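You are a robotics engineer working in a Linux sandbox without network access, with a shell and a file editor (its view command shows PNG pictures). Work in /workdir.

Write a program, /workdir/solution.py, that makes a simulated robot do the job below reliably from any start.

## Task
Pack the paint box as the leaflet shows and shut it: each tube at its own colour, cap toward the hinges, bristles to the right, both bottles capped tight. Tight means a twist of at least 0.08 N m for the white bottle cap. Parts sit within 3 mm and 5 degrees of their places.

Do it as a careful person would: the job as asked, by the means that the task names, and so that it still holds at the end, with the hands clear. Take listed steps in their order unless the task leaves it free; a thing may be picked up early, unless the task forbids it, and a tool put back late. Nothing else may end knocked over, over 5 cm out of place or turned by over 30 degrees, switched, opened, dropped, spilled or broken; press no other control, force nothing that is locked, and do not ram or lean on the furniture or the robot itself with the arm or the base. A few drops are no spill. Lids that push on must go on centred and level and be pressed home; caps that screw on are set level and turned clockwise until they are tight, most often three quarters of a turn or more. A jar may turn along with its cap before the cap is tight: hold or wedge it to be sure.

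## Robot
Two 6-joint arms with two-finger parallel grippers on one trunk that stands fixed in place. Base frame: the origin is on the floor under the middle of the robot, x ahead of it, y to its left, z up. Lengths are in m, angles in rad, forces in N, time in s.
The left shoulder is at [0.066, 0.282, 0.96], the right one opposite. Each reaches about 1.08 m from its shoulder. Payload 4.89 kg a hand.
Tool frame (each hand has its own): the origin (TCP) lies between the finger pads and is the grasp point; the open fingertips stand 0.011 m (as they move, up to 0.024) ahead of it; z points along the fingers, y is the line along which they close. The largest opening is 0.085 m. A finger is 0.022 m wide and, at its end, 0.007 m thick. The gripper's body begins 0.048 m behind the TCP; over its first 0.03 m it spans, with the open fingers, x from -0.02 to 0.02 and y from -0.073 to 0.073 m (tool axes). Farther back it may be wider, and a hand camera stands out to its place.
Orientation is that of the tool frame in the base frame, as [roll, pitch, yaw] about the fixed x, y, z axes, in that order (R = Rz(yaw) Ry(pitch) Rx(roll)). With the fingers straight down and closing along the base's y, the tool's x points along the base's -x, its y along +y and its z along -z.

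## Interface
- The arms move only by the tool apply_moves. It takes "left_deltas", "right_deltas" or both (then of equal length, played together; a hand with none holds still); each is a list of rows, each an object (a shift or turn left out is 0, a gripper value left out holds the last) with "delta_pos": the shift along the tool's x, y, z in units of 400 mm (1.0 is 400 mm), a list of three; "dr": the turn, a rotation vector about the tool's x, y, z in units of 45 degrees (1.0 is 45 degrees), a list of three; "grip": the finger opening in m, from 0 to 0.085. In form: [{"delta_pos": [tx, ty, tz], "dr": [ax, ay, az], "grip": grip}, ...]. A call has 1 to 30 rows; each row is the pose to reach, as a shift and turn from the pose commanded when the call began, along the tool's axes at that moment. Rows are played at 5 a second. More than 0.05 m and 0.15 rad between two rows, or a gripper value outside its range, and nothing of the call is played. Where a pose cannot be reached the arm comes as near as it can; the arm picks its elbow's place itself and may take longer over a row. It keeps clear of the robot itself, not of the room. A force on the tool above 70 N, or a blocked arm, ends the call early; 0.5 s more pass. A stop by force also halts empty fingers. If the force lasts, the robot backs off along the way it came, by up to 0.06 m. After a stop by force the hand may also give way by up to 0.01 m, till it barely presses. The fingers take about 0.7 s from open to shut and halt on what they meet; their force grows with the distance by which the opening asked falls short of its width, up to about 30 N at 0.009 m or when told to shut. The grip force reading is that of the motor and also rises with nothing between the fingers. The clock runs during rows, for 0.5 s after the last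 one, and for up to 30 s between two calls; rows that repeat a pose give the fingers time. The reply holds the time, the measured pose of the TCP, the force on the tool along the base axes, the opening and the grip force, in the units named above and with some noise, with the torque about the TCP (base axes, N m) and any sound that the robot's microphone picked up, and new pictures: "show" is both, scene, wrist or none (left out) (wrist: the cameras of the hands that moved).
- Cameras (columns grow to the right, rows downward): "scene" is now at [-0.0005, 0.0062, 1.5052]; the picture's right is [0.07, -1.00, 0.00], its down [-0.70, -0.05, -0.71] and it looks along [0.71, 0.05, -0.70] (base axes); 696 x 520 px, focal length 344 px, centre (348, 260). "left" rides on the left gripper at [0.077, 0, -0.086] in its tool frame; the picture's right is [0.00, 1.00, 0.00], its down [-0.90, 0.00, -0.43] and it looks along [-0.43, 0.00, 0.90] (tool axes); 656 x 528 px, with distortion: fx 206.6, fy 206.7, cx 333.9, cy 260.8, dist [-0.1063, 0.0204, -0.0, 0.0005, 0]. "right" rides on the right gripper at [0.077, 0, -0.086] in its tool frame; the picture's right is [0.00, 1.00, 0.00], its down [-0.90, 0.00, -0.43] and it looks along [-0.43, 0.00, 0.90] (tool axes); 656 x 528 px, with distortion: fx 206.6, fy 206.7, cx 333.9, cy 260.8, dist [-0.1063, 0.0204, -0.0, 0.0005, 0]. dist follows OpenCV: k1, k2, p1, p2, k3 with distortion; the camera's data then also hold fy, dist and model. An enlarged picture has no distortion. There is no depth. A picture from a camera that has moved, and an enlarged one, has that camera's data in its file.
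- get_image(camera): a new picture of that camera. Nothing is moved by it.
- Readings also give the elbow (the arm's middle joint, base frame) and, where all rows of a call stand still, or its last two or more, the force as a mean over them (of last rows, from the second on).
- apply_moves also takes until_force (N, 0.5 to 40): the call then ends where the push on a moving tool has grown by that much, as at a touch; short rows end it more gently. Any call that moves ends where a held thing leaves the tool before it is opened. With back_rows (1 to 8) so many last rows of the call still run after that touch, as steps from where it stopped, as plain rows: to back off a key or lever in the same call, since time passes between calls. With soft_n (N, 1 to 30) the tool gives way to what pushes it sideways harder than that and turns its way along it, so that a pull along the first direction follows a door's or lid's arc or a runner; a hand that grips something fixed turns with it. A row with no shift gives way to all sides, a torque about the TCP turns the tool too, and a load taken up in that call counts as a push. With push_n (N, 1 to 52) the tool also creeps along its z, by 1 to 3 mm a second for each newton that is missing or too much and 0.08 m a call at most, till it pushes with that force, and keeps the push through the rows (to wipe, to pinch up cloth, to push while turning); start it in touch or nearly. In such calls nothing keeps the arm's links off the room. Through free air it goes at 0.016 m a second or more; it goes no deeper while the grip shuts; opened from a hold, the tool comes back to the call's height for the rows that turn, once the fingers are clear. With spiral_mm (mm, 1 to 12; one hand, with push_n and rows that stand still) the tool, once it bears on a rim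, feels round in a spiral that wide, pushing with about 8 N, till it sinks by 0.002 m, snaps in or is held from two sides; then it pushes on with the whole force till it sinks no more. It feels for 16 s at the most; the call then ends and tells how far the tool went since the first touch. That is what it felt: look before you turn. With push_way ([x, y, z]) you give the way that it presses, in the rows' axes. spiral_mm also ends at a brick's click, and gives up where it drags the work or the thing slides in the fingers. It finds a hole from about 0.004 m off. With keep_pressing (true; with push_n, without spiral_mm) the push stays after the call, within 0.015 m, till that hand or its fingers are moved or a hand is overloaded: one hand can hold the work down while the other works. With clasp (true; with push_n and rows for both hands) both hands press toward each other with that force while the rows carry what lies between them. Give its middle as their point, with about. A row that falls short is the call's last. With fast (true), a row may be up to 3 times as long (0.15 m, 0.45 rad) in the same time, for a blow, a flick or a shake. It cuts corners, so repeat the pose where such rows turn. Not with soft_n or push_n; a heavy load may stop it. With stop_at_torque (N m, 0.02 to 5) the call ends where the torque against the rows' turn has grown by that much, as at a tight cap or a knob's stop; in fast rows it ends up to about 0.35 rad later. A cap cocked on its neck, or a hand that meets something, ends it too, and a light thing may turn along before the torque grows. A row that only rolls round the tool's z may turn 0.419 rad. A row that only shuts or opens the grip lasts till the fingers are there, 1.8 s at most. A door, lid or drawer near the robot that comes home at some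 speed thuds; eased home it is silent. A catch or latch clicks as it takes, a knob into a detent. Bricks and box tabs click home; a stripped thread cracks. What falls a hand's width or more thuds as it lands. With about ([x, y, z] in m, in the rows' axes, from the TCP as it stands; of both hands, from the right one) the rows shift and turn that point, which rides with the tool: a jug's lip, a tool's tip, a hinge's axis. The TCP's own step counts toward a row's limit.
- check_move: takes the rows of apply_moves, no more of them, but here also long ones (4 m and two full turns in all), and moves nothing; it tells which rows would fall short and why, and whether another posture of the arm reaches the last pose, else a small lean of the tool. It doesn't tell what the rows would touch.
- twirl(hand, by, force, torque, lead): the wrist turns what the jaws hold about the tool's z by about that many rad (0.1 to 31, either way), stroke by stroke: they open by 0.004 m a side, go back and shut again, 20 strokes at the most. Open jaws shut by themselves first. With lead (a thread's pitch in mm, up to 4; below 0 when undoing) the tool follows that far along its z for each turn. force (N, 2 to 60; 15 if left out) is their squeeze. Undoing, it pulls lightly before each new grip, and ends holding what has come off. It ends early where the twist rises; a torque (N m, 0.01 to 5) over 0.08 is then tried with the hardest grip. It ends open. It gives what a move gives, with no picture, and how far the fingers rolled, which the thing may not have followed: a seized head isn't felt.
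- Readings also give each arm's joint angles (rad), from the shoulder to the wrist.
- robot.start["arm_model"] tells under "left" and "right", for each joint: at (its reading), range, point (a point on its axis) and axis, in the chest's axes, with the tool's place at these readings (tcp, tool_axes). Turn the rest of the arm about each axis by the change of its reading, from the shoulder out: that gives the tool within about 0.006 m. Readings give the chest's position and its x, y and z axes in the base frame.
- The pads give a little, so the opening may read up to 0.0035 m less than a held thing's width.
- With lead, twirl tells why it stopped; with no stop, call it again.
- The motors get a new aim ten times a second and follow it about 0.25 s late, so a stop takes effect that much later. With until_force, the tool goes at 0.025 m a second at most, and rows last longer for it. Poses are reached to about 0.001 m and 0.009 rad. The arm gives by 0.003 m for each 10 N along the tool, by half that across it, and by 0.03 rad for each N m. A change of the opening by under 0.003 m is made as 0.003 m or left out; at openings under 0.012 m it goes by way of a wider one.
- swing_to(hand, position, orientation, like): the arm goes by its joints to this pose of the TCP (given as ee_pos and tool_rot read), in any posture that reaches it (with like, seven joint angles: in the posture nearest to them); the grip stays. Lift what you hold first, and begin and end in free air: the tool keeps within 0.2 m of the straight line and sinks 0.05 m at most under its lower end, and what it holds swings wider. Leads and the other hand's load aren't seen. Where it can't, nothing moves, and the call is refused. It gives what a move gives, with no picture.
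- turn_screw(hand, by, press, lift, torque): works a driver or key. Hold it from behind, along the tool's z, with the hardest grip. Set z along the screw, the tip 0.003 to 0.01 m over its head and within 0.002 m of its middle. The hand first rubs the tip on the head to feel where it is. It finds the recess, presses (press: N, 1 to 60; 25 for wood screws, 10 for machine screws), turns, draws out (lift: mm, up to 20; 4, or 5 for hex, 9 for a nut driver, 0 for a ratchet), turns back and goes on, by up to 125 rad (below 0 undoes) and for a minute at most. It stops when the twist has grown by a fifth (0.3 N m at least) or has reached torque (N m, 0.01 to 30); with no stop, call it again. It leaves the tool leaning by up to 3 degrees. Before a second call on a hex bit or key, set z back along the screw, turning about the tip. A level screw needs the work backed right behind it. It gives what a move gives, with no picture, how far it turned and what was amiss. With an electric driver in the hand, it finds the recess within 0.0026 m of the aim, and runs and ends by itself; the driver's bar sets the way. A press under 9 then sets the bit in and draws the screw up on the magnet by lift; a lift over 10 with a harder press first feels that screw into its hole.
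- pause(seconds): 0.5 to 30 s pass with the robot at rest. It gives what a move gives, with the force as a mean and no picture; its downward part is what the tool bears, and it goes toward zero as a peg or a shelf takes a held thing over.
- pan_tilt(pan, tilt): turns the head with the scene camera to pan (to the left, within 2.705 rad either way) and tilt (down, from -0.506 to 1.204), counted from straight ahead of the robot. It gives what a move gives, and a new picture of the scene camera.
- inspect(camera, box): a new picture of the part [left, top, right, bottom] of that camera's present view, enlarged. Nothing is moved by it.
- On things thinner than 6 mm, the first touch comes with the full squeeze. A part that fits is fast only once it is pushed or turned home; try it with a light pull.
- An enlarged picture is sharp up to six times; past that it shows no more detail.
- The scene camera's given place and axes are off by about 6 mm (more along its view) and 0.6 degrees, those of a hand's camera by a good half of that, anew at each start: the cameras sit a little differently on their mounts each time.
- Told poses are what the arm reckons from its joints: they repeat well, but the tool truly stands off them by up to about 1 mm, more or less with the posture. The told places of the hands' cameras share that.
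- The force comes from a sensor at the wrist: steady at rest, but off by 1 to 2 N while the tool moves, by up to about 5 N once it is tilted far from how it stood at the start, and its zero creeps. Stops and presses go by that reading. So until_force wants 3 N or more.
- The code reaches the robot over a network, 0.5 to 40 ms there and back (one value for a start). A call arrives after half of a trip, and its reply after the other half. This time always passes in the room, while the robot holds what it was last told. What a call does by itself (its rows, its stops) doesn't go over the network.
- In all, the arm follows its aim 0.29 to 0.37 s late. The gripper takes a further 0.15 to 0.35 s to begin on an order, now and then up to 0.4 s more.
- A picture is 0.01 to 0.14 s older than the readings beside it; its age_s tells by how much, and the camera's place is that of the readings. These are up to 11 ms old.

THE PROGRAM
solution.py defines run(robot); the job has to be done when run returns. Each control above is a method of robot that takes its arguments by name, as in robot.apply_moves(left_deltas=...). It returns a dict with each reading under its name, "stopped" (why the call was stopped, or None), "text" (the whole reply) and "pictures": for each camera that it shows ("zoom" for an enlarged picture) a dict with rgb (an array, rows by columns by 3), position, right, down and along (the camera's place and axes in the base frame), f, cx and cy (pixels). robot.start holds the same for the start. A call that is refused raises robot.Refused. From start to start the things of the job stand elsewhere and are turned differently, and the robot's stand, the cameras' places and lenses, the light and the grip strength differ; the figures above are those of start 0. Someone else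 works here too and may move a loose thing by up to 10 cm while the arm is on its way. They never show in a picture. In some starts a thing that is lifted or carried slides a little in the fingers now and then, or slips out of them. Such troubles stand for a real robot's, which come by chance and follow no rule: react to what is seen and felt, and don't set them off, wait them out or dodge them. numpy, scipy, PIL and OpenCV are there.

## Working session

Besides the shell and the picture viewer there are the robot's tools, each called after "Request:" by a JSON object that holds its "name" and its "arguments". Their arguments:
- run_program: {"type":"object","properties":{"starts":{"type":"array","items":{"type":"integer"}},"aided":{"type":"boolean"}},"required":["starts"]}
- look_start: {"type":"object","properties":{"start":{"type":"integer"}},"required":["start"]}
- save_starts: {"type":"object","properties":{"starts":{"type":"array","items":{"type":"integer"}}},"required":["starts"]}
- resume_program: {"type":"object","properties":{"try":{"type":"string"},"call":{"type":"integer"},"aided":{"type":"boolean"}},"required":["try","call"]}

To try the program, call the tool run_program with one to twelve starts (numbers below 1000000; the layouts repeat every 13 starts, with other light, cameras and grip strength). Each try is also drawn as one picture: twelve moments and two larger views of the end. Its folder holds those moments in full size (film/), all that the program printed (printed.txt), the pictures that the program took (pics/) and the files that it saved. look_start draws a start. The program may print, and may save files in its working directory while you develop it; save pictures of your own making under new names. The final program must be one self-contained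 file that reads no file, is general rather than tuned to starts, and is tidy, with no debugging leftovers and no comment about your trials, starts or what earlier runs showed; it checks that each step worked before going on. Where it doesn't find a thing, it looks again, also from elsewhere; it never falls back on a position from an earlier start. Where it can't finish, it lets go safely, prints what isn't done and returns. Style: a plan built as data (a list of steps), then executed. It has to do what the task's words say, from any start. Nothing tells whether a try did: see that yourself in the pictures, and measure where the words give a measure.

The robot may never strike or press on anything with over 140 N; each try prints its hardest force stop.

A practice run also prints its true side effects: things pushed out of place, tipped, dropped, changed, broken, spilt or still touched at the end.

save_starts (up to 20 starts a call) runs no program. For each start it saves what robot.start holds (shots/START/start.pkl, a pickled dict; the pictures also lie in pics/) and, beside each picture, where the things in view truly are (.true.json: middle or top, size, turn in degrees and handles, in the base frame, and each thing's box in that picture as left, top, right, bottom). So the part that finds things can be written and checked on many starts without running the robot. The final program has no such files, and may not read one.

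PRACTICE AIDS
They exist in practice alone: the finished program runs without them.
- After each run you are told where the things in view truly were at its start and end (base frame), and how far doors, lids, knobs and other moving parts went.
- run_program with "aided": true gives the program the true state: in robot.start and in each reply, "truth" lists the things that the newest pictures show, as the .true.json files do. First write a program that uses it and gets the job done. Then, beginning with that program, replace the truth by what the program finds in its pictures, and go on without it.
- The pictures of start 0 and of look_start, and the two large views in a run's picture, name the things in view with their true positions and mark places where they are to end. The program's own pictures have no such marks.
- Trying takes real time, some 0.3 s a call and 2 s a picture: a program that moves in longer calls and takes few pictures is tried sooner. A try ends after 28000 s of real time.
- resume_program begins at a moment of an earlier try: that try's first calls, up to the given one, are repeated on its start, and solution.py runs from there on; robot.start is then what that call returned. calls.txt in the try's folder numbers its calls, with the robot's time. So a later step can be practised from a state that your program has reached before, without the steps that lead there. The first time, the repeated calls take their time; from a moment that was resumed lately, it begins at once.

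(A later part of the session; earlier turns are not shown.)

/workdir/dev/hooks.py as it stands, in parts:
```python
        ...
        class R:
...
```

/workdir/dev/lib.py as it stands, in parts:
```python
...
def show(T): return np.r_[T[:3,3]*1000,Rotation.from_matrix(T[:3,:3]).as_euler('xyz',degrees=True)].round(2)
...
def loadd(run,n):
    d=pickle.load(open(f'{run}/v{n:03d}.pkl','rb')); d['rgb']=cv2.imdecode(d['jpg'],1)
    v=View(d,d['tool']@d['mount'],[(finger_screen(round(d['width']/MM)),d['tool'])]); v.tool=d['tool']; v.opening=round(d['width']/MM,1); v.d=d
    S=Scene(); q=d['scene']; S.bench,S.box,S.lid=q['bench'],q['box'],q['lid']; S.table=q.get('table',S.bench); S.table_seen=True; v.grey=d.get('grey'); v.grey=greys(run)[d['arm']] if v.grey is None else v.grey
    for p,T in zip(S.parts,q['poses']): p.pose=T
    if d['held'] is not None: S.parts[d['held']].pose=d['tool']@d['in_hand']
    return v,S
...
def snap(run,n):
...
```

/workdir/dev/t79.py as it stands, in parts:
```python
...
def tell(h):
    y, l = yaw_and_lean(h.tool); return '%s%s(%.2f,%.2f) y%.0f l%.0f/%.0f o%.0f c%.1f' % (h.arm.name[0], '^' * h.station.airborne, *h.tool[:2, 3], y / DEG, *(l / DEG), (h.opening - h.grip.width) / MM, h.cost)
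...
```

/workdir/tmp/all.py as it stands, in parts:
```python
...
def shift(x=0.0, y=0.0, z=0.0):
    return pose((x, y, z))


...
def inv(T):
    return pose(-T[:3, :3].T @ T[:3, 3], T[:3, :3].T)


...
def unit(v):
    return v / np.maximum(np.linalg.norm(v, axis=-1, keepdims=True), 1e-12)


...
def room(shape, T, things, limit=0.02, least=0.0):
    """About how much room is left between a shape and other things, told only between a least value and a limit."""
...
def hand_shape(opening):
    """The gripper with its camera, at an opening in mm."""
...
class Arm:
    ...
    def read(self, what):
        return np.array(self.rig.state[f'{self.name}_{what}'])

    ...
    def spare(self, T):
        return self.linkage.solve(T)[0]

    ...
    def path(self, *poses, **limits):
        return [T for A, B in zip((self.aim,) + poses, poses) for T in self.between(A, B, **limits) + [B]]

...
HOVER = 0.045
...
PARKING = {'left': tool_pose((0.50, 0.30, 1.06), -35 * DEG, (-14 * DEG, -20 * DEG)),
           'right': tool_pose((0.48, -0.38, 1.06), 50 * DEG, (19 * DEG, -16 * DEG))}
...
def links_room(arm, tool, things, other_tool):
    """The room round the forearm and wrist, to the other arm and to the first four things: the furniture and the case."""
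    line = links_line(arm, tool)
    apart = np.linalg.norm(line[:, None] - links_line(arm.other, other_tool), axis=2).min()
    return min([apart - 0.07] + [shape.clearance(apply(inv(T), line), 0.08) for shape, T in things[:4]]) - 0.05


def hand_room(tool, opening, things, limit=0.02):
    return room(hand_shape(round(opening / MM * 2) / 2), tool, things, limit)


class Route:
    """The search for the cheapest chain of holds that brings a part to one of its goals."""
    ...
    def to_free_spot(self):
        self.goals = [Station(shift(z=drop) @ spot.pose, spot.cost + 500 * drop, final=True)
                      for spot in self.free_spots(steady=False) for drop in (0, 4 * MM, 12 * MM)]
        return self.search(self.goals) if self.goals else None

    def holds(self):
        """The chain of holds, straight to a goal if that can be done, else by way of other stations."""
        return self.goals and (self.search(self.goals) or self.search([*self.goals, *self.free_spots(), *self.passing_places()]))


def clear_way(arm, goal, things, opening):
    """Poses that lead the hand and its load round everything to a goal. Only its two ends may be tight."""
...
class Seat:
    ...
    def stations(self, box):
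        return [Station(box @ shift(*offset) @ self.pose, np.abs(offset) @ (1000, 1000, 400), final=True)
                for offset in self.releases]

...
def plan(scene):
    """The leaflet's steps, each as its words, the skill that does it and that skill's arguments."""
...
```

```bash
cd /workdir && cat > dev/t81.py <<'E'
exec(open('dev/t79.py').read().split("if __name__")[0])
pk=snap('038_start53',9); v,S=loadd('runs/038_start53',66); pk.scene=S; R=pk.rig.right; L=pk.rig.left; p=S.tubes['umber']
L.aim=PARKING['left']; h=Route(S,pk.rig.arms,p,plan(S)[9][3].stations(S.box)).holds(); print([tell(x) for x in h])
R.aim=shift(z=HOVER)@h[0].tool; R.held=p; R.in_hand=inv(h[0].tool)@p.pose; R.held_width=.02
things=S.things(p)+[(hand_shape(85),L.aim)]; goal=shift(z=HOVER)@h[1].tool
def stood_off(T, height, back): return shift(*unit(R.linkage.base[:2] - T[:2, 3]) * back, max(0.0, height - T[2, 3])) @ T
for hh in (.87,.93):
 for a,b in itertools.product((0,.08,.2),repeat=2):
  P=R.path(stood_off(R.aim,hh,a),stood_off(goal,hh,b),goal,step=.02,swing=.15)
  A=np.array([(R.spare(T),links_room(R,T,things,L.aim),hand_room(T,.02,things),room(p.shape,T@R.in_hand,things)) for T in P])*1000
  print(hh,a,b,len(P),A.min(0).round(1),A.argmin(0))
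try: print([show(T) for T in clear_way(R,goal,things,.02)])
except Trouble as t: print(t)
t0=time.time(); r=Route(S,[R],p); print(r.to_free_spot(),len(r.goals),time.time()-t0); print(sorted({tuple(show(g.pose)[[0,1,5]].round()) for g in r.goals})[:50])
E
python dev/t81.py; tail -22 runs/038_start53/log.txt | cut -c1-150
```

```text
['r(0.63,0.28) y-90 l-0/0 o12 c0.7', 'r(0.89,-0.11) y-1 l0/-0 o3 c1.2']
0.87 0 0 32 [12.8  8.9 -2.6  9.8] [ 2 30 28 30]
0.87 0 0.08 34 [12.8  8.9  4.2  9.8] [ 2 32 31 32]
0.87 0 0.2 41 [12.8  8.9  5.9  9.2] [ 2 39 38 38]
0.87 0.08 0 33 [26.7  8.9 -2.6  9.8] [28 31 29 31]
0.87 0.08 0.08 35 [32.6  8.9  4.2  9.8] [33 33 32 33]
0.87 0.08 0.2 40 [32.6  8.9  5.9  9.2] [38 38 37 37]
0.87 0.2 0 39 [26.7  8.9 -2.6  9.8] [34 37 35 37]
0.87 0.2 0.08 40 [32.6  8.9  4.2  9.8] [38 38 37 38]
0.87 0.2 0.2 44 [32.6  8.9  5.9  9.2] [42 42 41 41]
0.93 0 0 38 [-0.6  8.9 -3.4  9.8] [ 5 36 33 36]
0.93 0 0.08 39 [-0.6  8.9  3.9  9.8] [ 5 37 36 37]
0.93 0 0.2 45 [-0.6  8.9  5.   9.8] [ 5 43 42 43]
0.93 0.08 0 39 [13.   8.9 -3.4  9.8] [31 37 34 37]
0.93 0.08 0.08 40 [29.5  8.9  3.9  9.8] [ 0 38 37 38]
0.93 0.08 0.2 44 [29.5  8.9  5.   9.8] [ 0 42 41 42]
0.93 0.2 0 43 [13.   8.9 -3.4  9.8] [35 41 38 41]
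0.93 0.2 0.08 43 [32.6  8.9  3.9  9.8] [41 41 40 41]
0.93 0.2 0.2 46 [32.6  8.9  5.   9.8] [44 44 43 44]
no clear way for the right arm
None 72 0.08297371864318848
[(np.float64(630.0), np.float64(361.0), np.float64(180.0)), (np.float64(701.0), np.float64(376.0), np.float64(-1.0)), (np.float64(701.0), np.float64(376.0), np.float64(179.0)), (np.float64(763.0), np.float64(254.0), np.float64(-1.0)), (np.float64(764.0), np.float64(314.0), np.float64(-136.0)), (np.float64(764.0), np.float64(314.0), np.float64(-91.0)), (np.float64(764.0), np.float64(314.0), np.float64(-46.0)), (np.float64(764.0), np.float64(314.0), np.float64(44.0)), (np.float64(764.0), np.float64(314.0), np.float64(89.0)), (np.float64(764.0), np.float64(314.0), np.float64(134.0)), (np.float64(764.0), np.float64(314.0), np.float64(179.0)), (np.float64(766.0), np.float64(374.0), np.float64(-136.0)), (np.float64(766.0), np.float64(374.0), np.float64(-91.0)), (np.float64(766.0), np.float64(374.0), np.float64(-46.0)), (np.float64(766.0), np.float64(374.0), np.float64(-1.0)), (np.float64(766.0), np.float64(374.0), np.float64(44.0)), (np.float64(766.0), np.float64(374.0), np.float64(89.0)), (np.float64(766.0), np.float64(374.0), np.float64(134.0)), (np.float64(842.0), np.float64(252.0), np.float64(-136.0)), (np.float64(842.0), np.float64(252.0), np.float64(-91.0)), (np.float64(842.0), np.float64(252.0), np.float64(-46.0)), (np.float64(842.0), np.float64(252.0), np.float64(44.0)), (np.float64(842.0), np.float64(252.0), np.float64(89.0)), (np.float64(842.0), np.float64(252.0), np.float64(134.0))]
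  426/268 route umber tube 0s r(0.89,-0.11) y-1 l-0/-0 o3 c17.2
  426/268 TROUBLE no clear way for the right arm [81, 79] [81, 79]
  434/270 route umber tube 0s r(0.89,-0.11) y-1 l-0/-0 o3 c19.2
  434/270 TROUBLE no clear way for the right arm [81, 79] [81, 79]
  442/272 route umber tube 0s r(0.89,-0.11) y-1 l-0/-0 o3 c21.2
  442/272 TROUBLE no clear way for the right arm [81, 79] [81, 79]
  450/274 route umber tube 0s r(0.89,-0.11) y-1 l-0/-0 o3 c23.2
  450/274 TROUBLE no clear way for the right arm [81, 79] [81, 79]
  459/276 route umber tube 0s r(0.89,-0.11) y-1 l-0/-0 o3 c25.2
  459/276 TROUBLE no clear way for the right arm [81, 79] [81, 79]
  467/278 route umber tube 0s r(0.89,-0.11) y-1 l-0/-0 o3 c27.2
  467/278 TROUBLE no clear way for the right arm [81, 79] [81, 79]
  475/280 route umber tube 0s r(0.89,-0.11) y-1 l-0/-0 o3 c29.2
  475/280 TROUBLE no clear way for the right arm [81, 79] [81, 79]
  484/282 route umber tube 0s r(0.89,-0.11) y-1 l-0/-0 o3 c31.2
  484/282 TROUBLE no clear way for the right arm [81, 79] [81, 79]
  493/284 route umber tube 0s r(0.89,-0.11) y-1 l-0/-0 o3 c33.2
  493/284 TROUBLE no clear way for the right arm [81, 79] [81, 79]
  503/286 route umber tube 0s r(0.89,-0.11) y-1 l-0/-0 o3 c35.2
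  503/286 TROUBLE no clear way for the right arm [81, 79] [81, 79]
  512/288 TROUBLE the umber tube is not in its place [81, 79] [81, 79]
  512/288 TROUBLE the right hand is not empty [81, 79] [81, 79]
```

```bash
cd /workdir && wc -l src/*.py && cat src/60_plan.py
```

```text
   160 src/10_geom.py
    90 src/20_hand.py
   167 src/25_shapes.py
   282 src/30_vision.py
   164 src/35_search.py
    40 src/40_kin.py
   149 src/50_arm.py
   285 src/55_scene.py
   246 src/60_plan.py
   163 src/70_skills.py
   241 src/72_handling.py
   171 src/75_closing.py
    38 src/80_plan.py
  2196 total


# ---------------------------------------------------------------------------------- choosing grips and ways

HOVER = 0.045
REGRASP = 6.0
LOST_MOTION = 1.5 * MM
ARMS_APART = 0.115
PARKING = {'left': tool_pose((0.50, 0.30, 1.06), -35 * DEG, (-14 * DEG, -20 * DEG)),
           'right': tool_pose((0.48, -0.38, 1.06), 50 * DEG, (19 * DEG, -16 * DEG))}


class Station:
    """A pose at which a part is taken up, put down, or passed from hand to hand in the air."""

    def __init__(self, T, cost=0.0, final=False, airborne=False, most_lean=62 * DEG):
        self.pose, self.cost, self.final, self.airborne, self.most_lean = T, cost, final, airborne, most_lean


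class Hold:
    """An arm that has a part by a grip at a station, with the opening at which its fingers come and go."""

    def __init__(self, arm, grip, station, tool, opening, cost):
        self.arm, self.grip, self.station, self.tool, self.opening, self.cost = arm, grip, station, tool, opening, cost
        self.part_pose = tool @ inv(grip.pose)

    def backed(self, distance=HOVER):
        """The tool drawn back from the part, as nearly upward as its fingers allow."""
        y = self.tool[:3, 1]
        away = -self.tool[:3, 2] if self.station.airborne else unit(UP - y * y[2])
        return shift(*away * distance) @ self.tool


def links_line(arm, tool):
    joints = arm.linkage.solve(tool)[2]
    return np.vstack([np.linspace(a, b, count) for a, b, count in zip(joints, joints[1:], (14, 5, 2, 5, 2))])


def links_room(arm, tool, things, other_tool):
    """The room round the forearm and wrist, to the other arm and to the first four things: the furniture and the case."""
    line = links_line(arm, tool)
    apart = np.linalg.norm(line[:, None] - links_line(arm.other, other_tool), axis=2).min()
    return min([apart - 0.07] + [shape.clearance(apply(inv(T), line), 0.08) for shape, T in things[:4]]) - 0.05


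def hand_room(tool, opening, things, limit=0.02):
    return room(hand_shape(round(opening / MM * 2) / 2), tool, things, limit)


class Route:
    """The search for the cheapest chain of holds that brings a part to one of its goals."""

    def __init__(self, scene, arms, part, goals=()):
        self.scene, self.arms, self.part, self.goals = scene, arms, part, list(goals)
        self.things, self.grips = scene.things(part), list(part.kind.grips)
        self.holder = next((arm for arm in arms if arm.held is part), None)
        if self.holder:
            self.grips.append(Grip(inv(self.holder.in_hand), self.holder.held_width, 0.0))
        self.rough, self.hold = functools.lru_cache(None)(self.rough), functools.lru_cache(None)(self.hold)

    def rough(self, station):
        """All tool poses for a station, by twin and grip, and what they cost each arm by reach and lean alone."""
        tools = station.pose @ np.array(self.part.kind.twins)[:, None] @ np.array([grip.pose for grip in self.grips])
        lean = np.arccos(np.clip(-tools[..., 2, 2], -1, 1))
        cost = (lean / (40 * DEG)) ** 2 + 0.3 * (1 + tools[..., 0, 0]) + [grip.cost for grip in self.grips]
        spare = np.array([np.min([arm.spare(T) for T in (tools, shift(z=HOVER) @ tools)], axis=0)
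                          for arm in self.arms])
        cost = cost + np.maximum(0, 1.2 - spare / 0.04) ** 2
        return tools, np.where((spare > 0.008) & (lean < station.most_lean), cost, np.inf)

    def links_clear(self, arm, tool):
        return links_room(arm, tool, self.things, PARKING[arm.other.name]) > 0.004

    def hold(self, station, arm, grip, taking):
        """The best hold at a station that keeps clear of everything, or None."""
        tools, costs = self.rough(station)
        width = self.grips[grip].width
        for twin in np.argsort(costs[arm, :, grip])[:np.isfinite(costs[arm, :, grip]).sum()]:
            tool = tools[twin, grip]
            if taking and self.part.failures(tool) > 2 or not self.links_clear(self.arms[arm], tool):
                continue
            for play, cost in ((12, 0.0), (7, 0.4), (4, 1.0), (2.8, 2.0)) if taking else ((6, 0.0), (2.8, 0.2)):
                opening = min(width + play * MM, OPEN)
                left = hand_room(tool, opening, self.things, 3 * MM)
                cost += costs[arm, twin, grip] + max(0, 1 - left / (2.5 * MM)) + 2 * self.part.failures(tool)
                hold = Hold(self.arms[arm], self.grips[grip], station, tool, opening, cost)
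                if left > 0.3 * MM and all(self.links_clear(hold.arm, T) and hand_room(T, opening, self.things, 3 * MM) > 1 * MM
                                           for T in (hold.backed(), shift(z=HOVER) @ tool)):
                    return hold
        return None

    def free_spots(self, avoid=(), steady=True):
        """Level places with room round them, for each way that the part can lie and face, and if asked, lie steadily."""
        kind, scene = self.part.kind, self.scene
        rows = [scene.bench @ shift(y=y) for y in (-0.125, -0.06, 0.02)] + [scene.table @ shift(0, -0.21, TABLE_TOP - MAT_TOP)]
        spots = [row @ shift(x) for row in rows for x in np.arange(-0.36, 0.4, 0.06)]
        others = scene.case() + scene.loose(self.part) + [(FIXTURES, scene.bench)] + list(avoid)
        middle = (self.part.pose[:3, 3] + self.goals[0].pose[:3, 3]) / 2 if self.goals else self.part.pose[:3, 3]
        spots.sort(key=lambda spot: np.linalg.norm(spot[:2, 3] - (0.68, middle[1])) + 0.03 * (spot[2, 3] < MAT_TOP - MM))
        for resting, fold in kind.lies:
            rolls, size = 4.0 * (kind.round and fold == 1), np.ptp(apply(resting, kind.shape.corners), axis=0)
            if steady and size[:2].min() < 0.4 * size[2]:
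                continue
            for yaw in np.arange(0, 360 / fold, 45) if fold else [0]:
                poses = (spot @ turn('z', yaw * DEG) @ resting for spot in spots)
                free = (T for T in poses if self.level_under(T) and room(kind.shape, T, others, 0.024) > 0.022)
                yield from (Station(T, REGRASP + rolls + 0.1 * rank) for rank, T in enumerate(itertools.islice(free, 0, 5, 2)))

    def level_under(self, T):
        """Whether the part lies wholly on the mat or wholly on the table."""
        corners, scene = apply(T, self.part.shape.corners), self.scene
        if corners[:, 2].min() > MAT_TOP - 4 * MM:
            return scene.within(scene.bench, corners, (0.42, 0.152)).all()
        return (scene.table_seen and scene.within(scene.table, corners, (0.58, 0.25)).all()
                and not scene.within(scene.bench, corners, (0.432, 0.162)).any())

    def roomier_shifts(self):
        """Level shifts that would give the part more room, the best first."""
        part, scene = self.part, self.scene
        others = scene.case() + scene.loose(part) + [(FIXTURES, scene.bench), (BACKDROP, scene.table)]
        if part.corners()[:, 2].min() < MAT_TOP - 4 * MM:
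            others.append((MAT.shape, scene.bench))
        now, steps = room(part.shape, part.pose, others), []
        for step in np.vstack([ring(2, 0, length, sides=12) for length in (0.02, 0.03, 0.06, 0.09)]) @ scene.box[:3, :3].T:
            rooms = [room(part.shape, shift(*step * share) @ part.pose, others, 0.03) for share in (0.1, 0.3, 0.6, 1)]
            if min(rooms) > min(now - 0.5 * MM, 2 * MM) and self.level_under(shift(*step) @ part.pose):
                steps.append((rooms[-1] - 0.15 * np.linalg.norm(step) - 0.4 * max(0.0, part.pose[0, 3] + step[0] - 0.9), step))
        return [step for _, step in sorted(steps, key=lambda pair: -pair[0])[:6]]

    def fingertip_poses(self, step):
        """Poses at which shut fingertips get a purchase on the part, to draw it by a shift.

        A brush would roll away except at its flat ferrule, and a tube goes toward its tail only if hooked by its shoulder.
        """
        part, way = self.part, unit(step)
        hooked = part.kind is TUBE and way @ part.pose[:3, 1] < -0.5
        spot = np.r_[apply(part.pose, (0.045 * (part.kind is BRUSH), 0.029 * hooked, 0))[:2], part.corners()[:, 2].max()]
        leans = [lean for size in (20, 40, 55) for lean in ring(2, 0, size * DEG, sides=8) if not hooked or abs(unit(lean) @ way) < 0.4]
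        for lean in [np.zeros(3)] * (not hooked) + leans:
            for ahead, yaw in itertools.product((-2,) if lean.any() else (-3, 0, 3, 5.5, 8), range(0, 360, 45)):
                tool = tool_pose((0, 0, 0), heading(self.scene.box) + yaw * DEG, lean[:2])
                corners = apply(tool, hand_shape(0).corners)
                yield shift(*spot + way * ahead * MM - corners[corners[:, 2] < corners[:, 2].min() + 0.5 * MM].mean(0)) @ tool

    def drag(self):
        """A way to draw the part onto a goal that it lies just beside, or else to more room: an arm, its pose and the shift."""
        part = self.part
        steps = [(goal.pose - part.pose)[:3, 3] * (1, 1, 0) for goal in self.goals[:1] if gap(goal.pose, part.pose)[0] < 0.012]
        for step in [step + unit(step) * LOST_MOTION for step in steps] or (self.roomier_shifts() if part.searches else []):
            for tool, arm in itertools.product(self.fingertip_poses(step), self.arms):
                if part.failures(tool) < 2 and all(
                        arm.spare(T) > 0.012 and self.links_clear(arm, T) and hand_room(T, 0, self.things, 3 * MM) > 1 * MM
                        for T in (tool, shift(*step) @ tool, shift(z=HOVER) @ tool, shift(*step + UP * HOVER) @ tool)):
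                    return arm, tool, step
        return None

    def passing_places(self):
        between = self.scene.bench @ shift(0, -0.19, 0.21)
        for (resting, _), yaw, tilt in itertools.product(self.part.kind.lies, range(0, 360, 90), (-45, 45)):
            T = between @ turn('y', tilt * DEG) @ turn('z', yaw * DEG) @ pose(axes=resting[:3, :3])
            yield Station(T, 1.5 * REGRASP, airborne=True)

    def apart(self, giving, taking):
        """Whether two hands can have the part at once."""
        hand = [(hand_shape(round(giving.opening / MM)), giving.tool)]
        return giving.arm is not taking.arm and all(
            links_room(taking.arm, T, [], giving.tool) > ARMS_APART and hand_room(T, taking.opening, hand) > 0.01
            for T in (taking.tool, taking.backed()))

    def search(self, stations):
        """A* over holds. Clearances are worked out only for the links that come to the front of the queue."""
        to_goal = np.min([self.rough(goal)[1].min(1) + goal.cost for goal in self.goals], axis=0)
        rest = np.minimum(to_goal, REGRASP + 1)
        queue, order, done = [], itertools.count(), set()

        def offer(spent, guess, chain, link):
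            heapq.heappush(queue, (spent + guess, next(order), spent, chain, link))

        def take(spent, chain, station):
            costs = self.rough(station)[1].min(1)[:, :len(self.part.kind.grips)]
            for arm, grip in np.argwhere(np.isfinite(costs)).tolist():
                offer(spent, costs[arm, grip] + rest[arm, grip], chain, (station, arm, grip, True))

        def bring(spent, chain, arm, grip):
            for station in stations:
                cost = self.rough(station)[1][arm, :, grip].min() + station.cost
                if np.isfinite(cost):
                    offer(spent, cost + (not station.final), chain, (station, arm, grip, False))

        if self.holder:
            bring(0.0, [], self.arms.index(self.holder), len(self.grips) - 1)
        else:
            take(0.0, [], Station(self.part.pose))
        while queue and self.hold.cache_info().misses < 2500:
            _, _, spent, chain, link = heapq.heappop(queue)
            station, arm, grip, taking = link
            key = (arm, grip) if taking else (station, arm, grip) if station.airborne else station
            hold = None if key in done else self.hold(*link)
            if hold is None:
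                continue
            if not chain or chain[-1] is not hold:
                if taking and station.airborne and not self.apart(chain[-1], hold):
                    continue
                spent += hold.cost + station.cost * (not taking)
                offer(spent, rest[arm, grip] if taking else not station.final, chain + [hold], link)
            elif station.final:
                return chain
            else:
                done.add(key)
                bring(spent, chain, arm, grip) if taking else take(spent, chain, station)
        return None

    def to_free_spot(self):
        self.goals = [Station(shift(z=drop) @ spot.pose, spot.cost + 500 * drop, final=True)
                      for spot in self.free_spots(steady=False) for drop in (0, 4 * MM, 12 * MM)]
        return self.search(self.goals) if self.goals else None

    def holds(self):
        """The chain of holds, straight to a goal if that can be done, else by way of other stations."""
        return self.goals and (self.search(self.goals) or self.search([*self.goals, *self.free_spots(), *self.passing_places()]))


def clear_way(arm, goal, things, opening):
    """Poses that lead the hand and its load round everything to a goal. Only its two ends may be tight."""
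    def left(T):
        load = room(arm.held.shape, T @ arm.in_hand, things) if arm.held else 1.0
        return min(load, hand_room(T, opening, things), links_room(arm, T, things, arm.other.aim) + 0.008)

    def stood_off(T, height, back):
        toward = unit(arm.linkage.base[:2] - T[:2, 3])
        return shift(*toward * back, max(0.0, height - T[2, 3])) @ T

    def wanted(T, widening):
        return min(0.012, *(margin - 1 * MM + widening * np.dot(gap(end, T), (1, 0.1)) for end, margin in ends))

    start = arm.aim
    ends, top = [(T, left(T)) for T in (start, goal)], max(start[2, 3], goal[2, 3])
    ways = [[]] + [[stood_off(start, height, a), stood_off(goal, height, b)] for height in (top, 0.87, 0.93, 1.0, 1.07)
                   if height >= top for a, b in itertools.product((0.0, 0.08, 0.2), repeat=2)]
    ways.sort(key=lambda way: np.linalg.norm(np.diff([T[:3, 3] for T in (start, *way, goal)], axis=0), axis=1).sum())
    for widening, way in itertools.product((0.12, 0.03), ways):
        poses = arm.path(*way, goal, step=0.02, swing=0.15)
        if (arm.spare(np.array(poses)).min() > min(0.004, arm.spare(start) - 1 * MM)
                and all(left(T) > wanted(T, widening) for T in poses)):
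            return [*way, goal]
    raise Trouble(f'no clear way for the {arm.name} arm')
```

```bash
cd /workdir && cat src/72_handling.py
```

```text
# ---------------------------------------------------------------------------------- taking and putting

# By how many mm the fingers close under a tube's width, and the force in N that then tells that they have it.
TUBE_SQUEEZES = ((0.7, 1.6), (0.95, 1.3), (1.2, 1.0), (1.5, 1.0), (1.8, 1.0), (2.2, 1.0))
WIGGLE = [(x * size * MM, y * size * MM) for size in (1.4, 2.8) for x, y in ((0, 1), (0, -1), (1, 0), (-1, 0))]


class Seat:
    """A part's place in the box (in mm), how deep it is let in there, the offsets at which it may be let go,
    and how far off it may seem to sit."""

    def __init__(self, place, depth, resting=LEVEL, releases=((0, 0, 0.3),), off=2.4, askew=4 * DEG):
        self.pose, self.depth = shift(*np.array(place) * MM) @ resting, depth * MM
        self.releases, self.off, self.askew = np.array(releases) * MM, np.array(off) * MM, askew

    def stations(self, box):
        return [Station(box @ shift(*offset) @ self.pose, np.abs(offset) @ (1000, 1000, 400), final=True)
                for offset in self.releases]

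    def takes(self, box, kind, T):
        """Whether a thing at this pose sits in the seat."""
        seated = box @ self.pose
        if kind.round:
            askew = np.arccos(np.clip(seated[:3, 2] @ T[:3, 2], -1, 1))
        else:
            trust = np.where(np.arange(3) == kind.axis, 0.5, 1.0)
            askew = min(np.linalg.norm(six_of(inv(seated @ twin) @ T)[3:] * trust) for twin in kind.twins)
        x, y, z = (inv(seated) @ T)[:3, 3] / self.off
        return np.linalg.norm([x, y, max(z, -z / 2)]) < 1 and askew < self.askew


class Handler(Watcher):
    """The robot at the bench, as it moves parts."""

    def close_on(self, part, hold):
        """Close the fingers on a part; tells whether they have it. A tube gets no more squeeze than can just be felt."""
        arm = hold.arm
        if part.kind is not TUBE:
            arm.jaws(hold.grip.width - 9 * MM)
            return -3 * MM < arm.width - hold.grip.width < 2.5 * MM
        points = apply(inv(hold.tool) @ part.pose, part.shape.points)
        width = np.ptp(points[(np.abs(points[:, 0]) < PAD[0][0] * MM) & (points[:, 2] < tip_ahead(hold.grip.width)), 1])
        for squeeze, enough in TUBE_SQUEEZES:
            arm.jaws(width - squeeze * MM)
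            if arm.squeeze() > enough:
                return True
            arm.jaws(hold.opening)
        return False

    def grasp(self, part, hold):
        """Feel down round a part and take hold of it."""
        arm = hold.arm
        arm.steer(hold.backed(0.028), 0.7 * MM)
        if arm.feel(hold.tool, 5) > 2 * MM:
            arm.move(hold.backed())
            raise Trouble(f'the fingers met something on their way to the {part.name}')
        if not self.close_on(part, hold):
            self.release(hold)
            raise Trouble(f'the fingers did not close on the {part.name}')
        arm.held, arm.held_width, arm.mishaps = part, arm.width, 0
        arm.in_hand = hold.grip.centred(inv(arm.pose) @ part.pose)
        if part.kind is BAR:
            # The bar rolls till two sides lie on the pads, and the opening tells which two those are.
            roll = turn('x', np.arctan2(arm.in_hand[1, 2], arm.in_hand[1, 1]))
            arm.in_hand = arm.in_hand @ roll @ (LEVEL if arm.width < 13 * MM else ROLLED)

    def release(self, hold):
        arm = hold.arm
        arm.jaws(hold.opening)
        arm.held, hold.tool = None, arm.aim
        arm.move(hold.backed())

    def take(self, part, hold):
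        """Close a hand on a part, unless a close look shows that it needs another grip; tells whether it did."""
        thought = part.pose
        self.sight(hold.arm, part, hold.backed(), hold.opening)
        seen = min((part.pose @ twin for twin in part.kind.twins), key=lambda T: gap(T, thought)[1])
        off, askew = gap(thought, seen)
        part.pose, hold.tool = seen, seen @ inv(thought) @ hold.tool
        if off > 8 * MM or askew > 8 * DEG or hand_room(hold.tool, hold.opening, self.scene.things(part)) < -0.3 * MM:
            return False
        self.grasp(part, hold)
        return True

    def hand_over(self, part, giving, taking):
        self.travel(giving.arm, giving.tool)
        if self.take(part, taking):
            self.release(giving)
            self.park(giving.arm)
        giving.arm.in_hand = inv(giving.arm.pose) @ part.pose

    def set_down(self, part, hold):
        arm = hold.arm
        self.travel(arm, shift(z=HOVER) @ hold.tool)
        arm.feel(shift(z=-2 * MM) @ hold.tool, step=0.002)
        part.pose = self.scene.squared(part.kind, hold.part_pose)
        self.release(hold)

    def line_up(self, part, hold, height):
        """Look at the load and the box, and bring the load over its place; tells whether it sat as was thought."""
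        arm, scene = hold.arm, self.scene
        seated, part.pose = inv(scene.box) @ hold.part_pose, arm.pose @ arm.in_hand
        view = arm.look(np.vstack([part.corners(), part.corners(hold.part_pose)]), 0.012)
        if not scene.refit_box([view]):
            self.look_round()
            return False
        hold.part_pose, part.pose = scene.box @ seated, arm.pose @ arm.in_hand
        self.check_load(arm, [view, self.side_view(arm, hold.part_pose)])
        tool = hold.part_pose @ inv(arm.in_hand)
        off, askew = gap(tool, hold.tool)
        if off > 3 * MM or askew > 3 * DEG:
            return False
        hold.tool = tool
        arm.steer(shift(z=height) @ tool, 0.25 * MM if arm.aim[2, 3] < tool[2, 3] + height + 3 * MM else 1)
        return True

    def work_in(self, hold):
        """Press a load lightly on the rim that has stopped it, and shift it about; tells whether it sank in."""
        arm = hold.arm
        for offset in WIGGLE:
            aside, height = self.scene.box[:3, :2] @ offset, arm.pose[2, 3]
            arm.press(shift(*aside) @ hold.tool, 5)
            if arm.pose[2, 3] < height - 1.2 * MM:
                tool = shift(*aside * 0.5) @ hold.tool
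                arm.move(shift(z=max(0.0, arm.pose[2, 3] - tool[2, 3])) @ tool)
                if arm.pose[2, 3] < tool[2, 3] + 1 * MM or arm.feel(tool, 6, 0.0015) < 2 * MM:
                    return True
        return False

    def insert(self, part, hold, seat):
        """Let a part into its place, let go of it and see how it sits."""
        arm, scene, entry = hold.arm, self.scene, seat.depth + 3 * MM
        self.travel(arm, shift(z=HOVER) @ hold.tool)
        if not (self.line_up(part, hold, entry) and self.line_up(part, hold, entry)):
            return
        if arm.feel(hold.tool, step=0.0015) > 2 * MM and not self.work_in(hold):
            arm.move(shift(z=HOVER) @ hold.tool)
            raise Trouble(f'the {part.name} did not go in')
        self.release(hold)
        part.pose = scene.box @ seat.pose
        view = arm.look(part.corners(), 0.015)
        scene.refit_box([view])
        views = scene.clear_views([view], part)
        part.pose = scene.nearby(views, part, part.pose, RESTING)
        if scene.grade(views, part, part.pose) < SEEN or not seat.takes(scene.box, part.kind, part.pose):
            self.sight(arm, part, hold.backed(), hold.opening)

    def drag(self, part, arm, tool, step):
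        """Set the shut fingertips lightly on a part and draw it along."""
        thought = part.pose
        self.sight(arm, part, shift(z=HOVER) @ tool, 0)
        if gap(thought, part.pose)[0] < 5 * MM:
            part.tried.append(tool)
            arm.move(shift(z=0.012) @ tool)
            arm.feel(shift(z=-0.015) @ tool, 3, 0.002)
            arm.press(shift(*step) @ tool, 3)
            arm.move(shift(z=HOVER) @ arm.aim)
            part.pose = shift(*step) @ part.pose
            self.sight(arm, part, arm.aim, 0)

    def advance(self, part, goals, seat=None):
        """Make the next move that brings a part nearer to one of its goals."""
        if self.holder(part) and self.holder(part).mishaps > 1:
            self.give_up(part)
            if part.pose is None:
                return None
        route = Route(self.scene, self.rig.arms, part, goals)
        holds = route.holds()
        if not holds:
            drag = not self.holder(part) and route.drag()
            if drag:
                return self.drag(part, *drag)
            self.give_up(part)
            raise Trouble(f'there is no way to move the {part.name}')
        hold = holds[0]
        part.tried.append(hold.tool)
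        if hold.arm.held is not part:
            if self.take(part, hold):
                hold.arm.move(shift(z=HOVER) @ hold.arm.aim)
        elif hold.station.airborne:
            self.hand_over(part, *holds[:2])
        elif hold.station.final and seat:
            self.insert(part, hold, seat)
        else:
            self.set_down(part, hold)
        part.tried.pop()

    def give_up(self, part):
        """Put a part down wherever there is room, if a hand has it, and forget where it is."""
        for arm in self.rig.arms:
            if arm.held is part:
                route = Route(self.scene, [arm], part)
                holds = route.to_free_spot()
                if holds:
                    self.set_down(part, holds[0])
        if not self.holder(part):
            part.lose()

    def holder(self, part):
        return next((arm for arm in self.rig.arms if arm.held is part), None)

    def recover(self, trouble):
        """After a mishap, find out what the hands still hold, and lift those that are close to things."""
        print(trouble)
        self.rig.call('pause', seconds=1)
        for arm in self.rig.arms:
            arm.mishaps += 1
            if arm.held and (arm.width < arm.held_width - 2.2 * MM or arm.squeeze() < 0.7):
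                part, arm.held = arm.held, None
                if not self.holder(part):
                    part.pose = arm.pose @ arm.in_hand
                    part.lose()
            if self.scene.bench is not None and hand_room(arm.pose, arm.width, self.scene.things(arm.held)) < 0.008:
                arm.play(arm.path(shift(z=HOVER) @ arm.aim))

    def persist(self, done, attempt, tries, failure):
        """Make attempts until something is done, recovering from each mishap."""
        for _ in range(tries):
            if done():
                return
            try:
                attempt()
            except Trouble as trouble:
                self.recover(trouble)
        if not done():
            raise Trouble(failure)

    def is_seated(self, part, seat):
        return part.pose is not None and not self.holder(part) and seat.takes(self.scene.box, part.kind, part.pose)

    def pack(self, part, seat):
        def attempt():
            self.scene.need_open_lid()
            if part.pose is None:
                self.look_for(part)
            else:
                self.advance(part, seat.stations(self.scene.box), seat)

        self.persist(lambda: self.is_seated(part, seat), attempt, 24, f'the {part.name} is not in its place')
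```

```bash
cd /workdir && cat src/70_skills.py && cat dev/t81.py
```

```text
# ---------------------------------------------------------------------------------- looking

# Rounds of places from which the left and the right hand look over the table: x, y, z and lean in degrees.
LOOKOUTS = [(((0.82, 0.33, 1.06, 10), (0.78, 0.10, 1.06, 10)), ((0.78, -0.12, 1.06, 10), (0.82, -0.38, 1.06, 10))),
            (((0.62, 0.33, 1.03, 0), (0.58, 0.08, 1.03, 0)), ((0.58, -0.10, 1.03, 0), (0.62, -0.38, 1.03, 0))),
            (((0.93, 0.38, 1.06, 15), (0.90, 0.12, 1.08, 15)), ((0.90, -0.14, 1.08, 15), (0.93, -0.42, 1.06, 15)))]


class Watcher:
    """The robot at the bench: it moves its hands about and keeps track of where things are."""

    def __init__(self, robot):
        self.rig, self.scene, self.surveyed = Rig(robot), Scene(), False

    def way(self, arm, goal, opening=None):
        if self.scene.bench is None:
            return [shift(z=max(0.0, goal[2, 3] - arm.aim[2, 3])) @ arm.aim, goal]
        return clear_way(arm, goal, self.scene.things(arm.held) + [arm.other.hand()], max(arm.width, opening or 0))

    def go(self, arm, goal, opening=None):
        arm.move(*self.way(arm, goal, opening), grip=opening)
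        if arm.held:
            arm.held.pose = arm.pose @ arm.in_hand

    def park(self, arm):
        if max(gap(arm.aim, PARKING[arm.name])) > 0.02:
            self.go(arm, PARKING[arm.name], None if arm.held else arm.width)
        if not arm.held and arm.width < OPEN - 5 * MM:
            arm.jaws(OPEN)

    def travel(self, arm, goal, opening=None):
        """Bring a hand to a pose by a clear way, after getting the other one out of the way if it is empty."""
        if not arm.other.held:
            self.park(arm.other)
        self.go(arm, goal, opening)

    def reachable(self, arm, poses, opening):
        """Those of the poses at which a hand has room, with the other one parked if it is empty."""
        things, other = self.scene.things() if self.scene.bench is not None else [], arm.other
        if other.held:
            poses = [T for T in poses if links_room(arm, T, [], other.aim) > ARMS_APART and hand_room(T, opening, [other.hand()]) > 0.015]
        return [T for T in poses if arm.spare(T) > 0.006 and hand_room(T, opening, things) > 0.008
                and links_room(arm, T, things, PARKING[other.name]) > 0.006]

    def overview(self, arm, lookouts):
        """Pictures of this arm's half of the table."""
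        views = []
        places = [tool_pose((x, y, z), lean=(0, -lean * DEG)) for x, y, z, lean in lookouts[self.rig.arms.index(arm)]]
        for T in self.reachable(arm, places, OPEN):
            self.travel(arm, T, OPEN)
            x, y = T[:2, 3]
            views.append(arm.look(np.array([(x - 0.22, y - 0.25, MAT_TOP), (x - 0.22, y + 0.25, MAT_TOP), (x + 0.32, y, MAT_TOP)])))
        return views

    def survey(self, lookouts):
        """Find the table, the bench, the box and the parts, and how each camera shows grey and sits on its hand."""
        scene, sights = self.scene, []
        for arm in self.rig.arms:
            views = self.overview(arm, lookouts)
            if not views:
                raise Trouble(f'the {arm.name} hand has no place to look from')
            arm.grey = grey_of(views)
            for view in views:
                view.grey = arm.grey
            pads = arm.look(apply(arm.pose, pad_shape(round(arm.width / MM, 1)).corners), 0.006)
            pads.screens = []
            sights.append((arm, views, pads))
        everything = [view for _, views, _ in sights for view in views]
        scene.find_box(everything)
        for arm, views, pads in sights:
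            arm.mount = calibrate(views, pads, scene.box)
        scene.find_bench(everything)
        scene.find_table(everything)
        if not scene.refit_box(everything):
            raise Trouble('the box is not clearly seen')
        scene.refit_lid(everything)
        if abs(heading(inv(scene.bench) @ scene.box)) > 90 * DEG:
            everything += [view for arm in self.rig.arms[::-1] for view in self.overview(arm, LOOKOUTS[1])]
        scene.find_parts(everything)
        self.surveyed = True

    def look_round(self, lookouts=LOOKOUTS[0]):
        """Look over the whole table again for the box and for the parts that are missing."""
        for arm in self.rig.arms:
            if arm.held:
                self.park(arm)
        views = [view for arm in self.rig.arms if not arm.held for view in self.overview(arm, lookouts)]
        self.scene.follow_box(views)
        self.scene.find_parts(views)

    def look_about(self, place, radius=0.15):
        """Pictures of a piece of the table from up to three sides."""
        arm = max(self.rig.arms, key=lambda arm: arm.spare(tool_pose((*place[:2], 0.9))))
        foot, views = np.r_[np.clip(place[0], 0.6, 1.05), place[1], MAT_TOP], []
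        for yaw in (-55, 0, 55):
            poses = [pose(foot) @ turn('z', yaw * DEG) @ tool_pose((-back, 0, height), lean=(0, -back * 2))
                     for height in (0.15, 0.2, 0.29) for back in (0, 0.05, 0.12)]
            for T in self.reachable(arm, poses, OPEN)[:1]:
                self.travel(arm, T, OPEN)
                views.append(arm.look(foot + ring(2, 0, radius, sides=8)))
        return views

    def look_for(self, part):
        """Seek a part close round where it was last, and then all over the table, each time from elsewhere."""
        if part.last_seen is not None and part.searches % 3 == 0:
            views = self.look_about(part.last_seen[:3, 3], max(0.15, 0.1 + part.kind.radius))
            if views:
                self.scene.refit_box(views)
                self.scene.find_near(views, part, part.last_seen[:3, 3])
        if part.pose is None:
            self.scene.mirages += [(part.kind, part.last_seen)] * (part.last_seen is not None)
            self.look_round(LOOKOUTS[part.searches % 3])
        part.searches += 1

    def sight(self, arm, part, hover, opening):
        """Look at a part from beside a hover pose and from that pose; it is lost unless it is about where it was."""
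        views = []
        aside = [shift(z=up) @ hover @ shift(y=side) for up, far in ((0.02, 0.06), (0.05, 0.06), (0.06, 0.02), (0, 0.03))
                 for side in sorted((far, -far), key=lambda side: gap(arm.aim, hover @ shift(y=side))[0])]
        for T in self.reachable(arm, aside, opening)[:1] + [hover]:
            self.travel(arm, T, opening)
            views.append(arm.look(part.corners(), 0.012))
        if self.scene.in_box(part.pose):
            self.scene.refit_box(views)
        mark, T = self.scene.settled(views, part, part.pose)
        if mark < SEEN:
            part.lose()
            raise Trouble(f'the {part.name} is not where it was')
        part.pose, part.searches = T, 0

    def side_view(self, arm, target):
        """The other hand's picture of a load over its target, with that camera's place set right by the box."""
        scene = self.scene
        view = arm.other.look(np.vstack([arm.held.corners(), apply(scene.box, BOX.shape.corners)]))
        views, facing = [view.among(scene.case()[1:] + scene.loose())], pose(scene.box[:3, 3], view.camera[:3, :3])
        seen = fit(views, BOX.shape, likeliest(views, BOX.shape, scene.box, facing, [12 * MM, 12 * MM, 0, 0, 0, 0]), FAR_OFF, 3 * MM)
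        view.camera = shift(*(target - seen @ inv(scene.box) @ target)[:3, 3]) @ view.camera
        return view

    def check_load(self, arm, views):
        """Find from pictures how a part now sits in the fingers."""
        part, pads = arm.held, arm.pose @ shift(z=tip_ahead(arm.width) - 4 * MM)
        views = self.scene.clear_views(views, part)

        def best_of(T, spans, doubt):
            T = likeliest(views, part.shape, T, pads, spans)
            T = likeliest(views, part.shape, T, pads, np.divide(spans, 6))
            T = fit(views, part.shape, T, doubt, 1.5 * MM, pads[:3, :3])
            return support(views, part.shape, T), T

        kept = best_of(part.pose, [2 * MM, 0, 0, 0, 0, 0], GRIPPED)
        others = [best_of(part.pose, [9 * MM, 0, 9 * MM, 0, 18 * DEG, 0], SLID)]
        if max(kept[0], others[0][0]) < 1.25 * SEEN:
            others.append(best_of(part.pose, [20 * MM, 0, 14 * MM, 0, 60 * DEG, 0], SLID))
        if part.kind is BAR:
            others += [best_of(kept[1] @ shift(x * MM), [4 * MM, 0, 0, 0, 0, 0], GRIPPED) for x in (-24, -16, -8, 8, 16, 24)]
        slid = max(others, key=lambda pair: pair[0])
        mark, T = kept if kept[0] > 0.88 * slid[0] else slid
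        if mark < SEEN:
            raise Trouble(f'the {part.name} is not seen in the fingers')
        part.pose, arm.in_hand = T, inv(arm.pose) @ T
exec(open('dev/t79.py').read().split("if __name__")[0])
pk=snap('038_start53',9); v,S=loadd('runs/038_start53',66); pk.scene=S; R=pk.rig.right; L=pk.rig.left; p=S.tubes['umber']
L.aim=PARKING['left']; h=Route(S,pk.rig.arms,p,plan(S)[9][3].stations(S.box)).holds(); print([tell(x) for x in h])
R.aim=shift(z=HOVER)@h[0].tool; R.held=p; R.in_hand=inv(h[0].tool)@p.pose; R.held_width=.02
things=S.things(p)+[(hand_shape(85),L.aim)]; goal=shift(z=HOVER)@h[1].tool
def stood_off(T, height, back): return shift(*unit(R.linkage.base[:2] - T[:2, 3]) * back, max(0.0, height - T[2, 3])) @ T
for hh in (.87,.93):
 for a,b in itertools.product((0,.08,.2),repeat=2):
  P=R.path(stood_off(R.aim,hh,a),stood_off(goal,hh,b),goal,step=.02,swing=.15)
  A=np.array([(R.spare(T),links_room(R,T,things,L.aim),hand_room(T,.02,things),room(p.shape,T@R.in_hand,things)) for T in P])*1000
  print(hh,a,b,len(P),A.min(0).round(1),A.argmin(0))
try: print([show(T) for T in clear_way(R,goal,things,.02)])
except Trouble as t: print(t)
t0=time.time(); r=Route(S,[R],p); print(r.to_free_spot(),len(r.goals),time.time()-t0); print(sorted({tuple(show(g.pose)[[0,1,5]].round()) for g in r.goals})[:50])
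```

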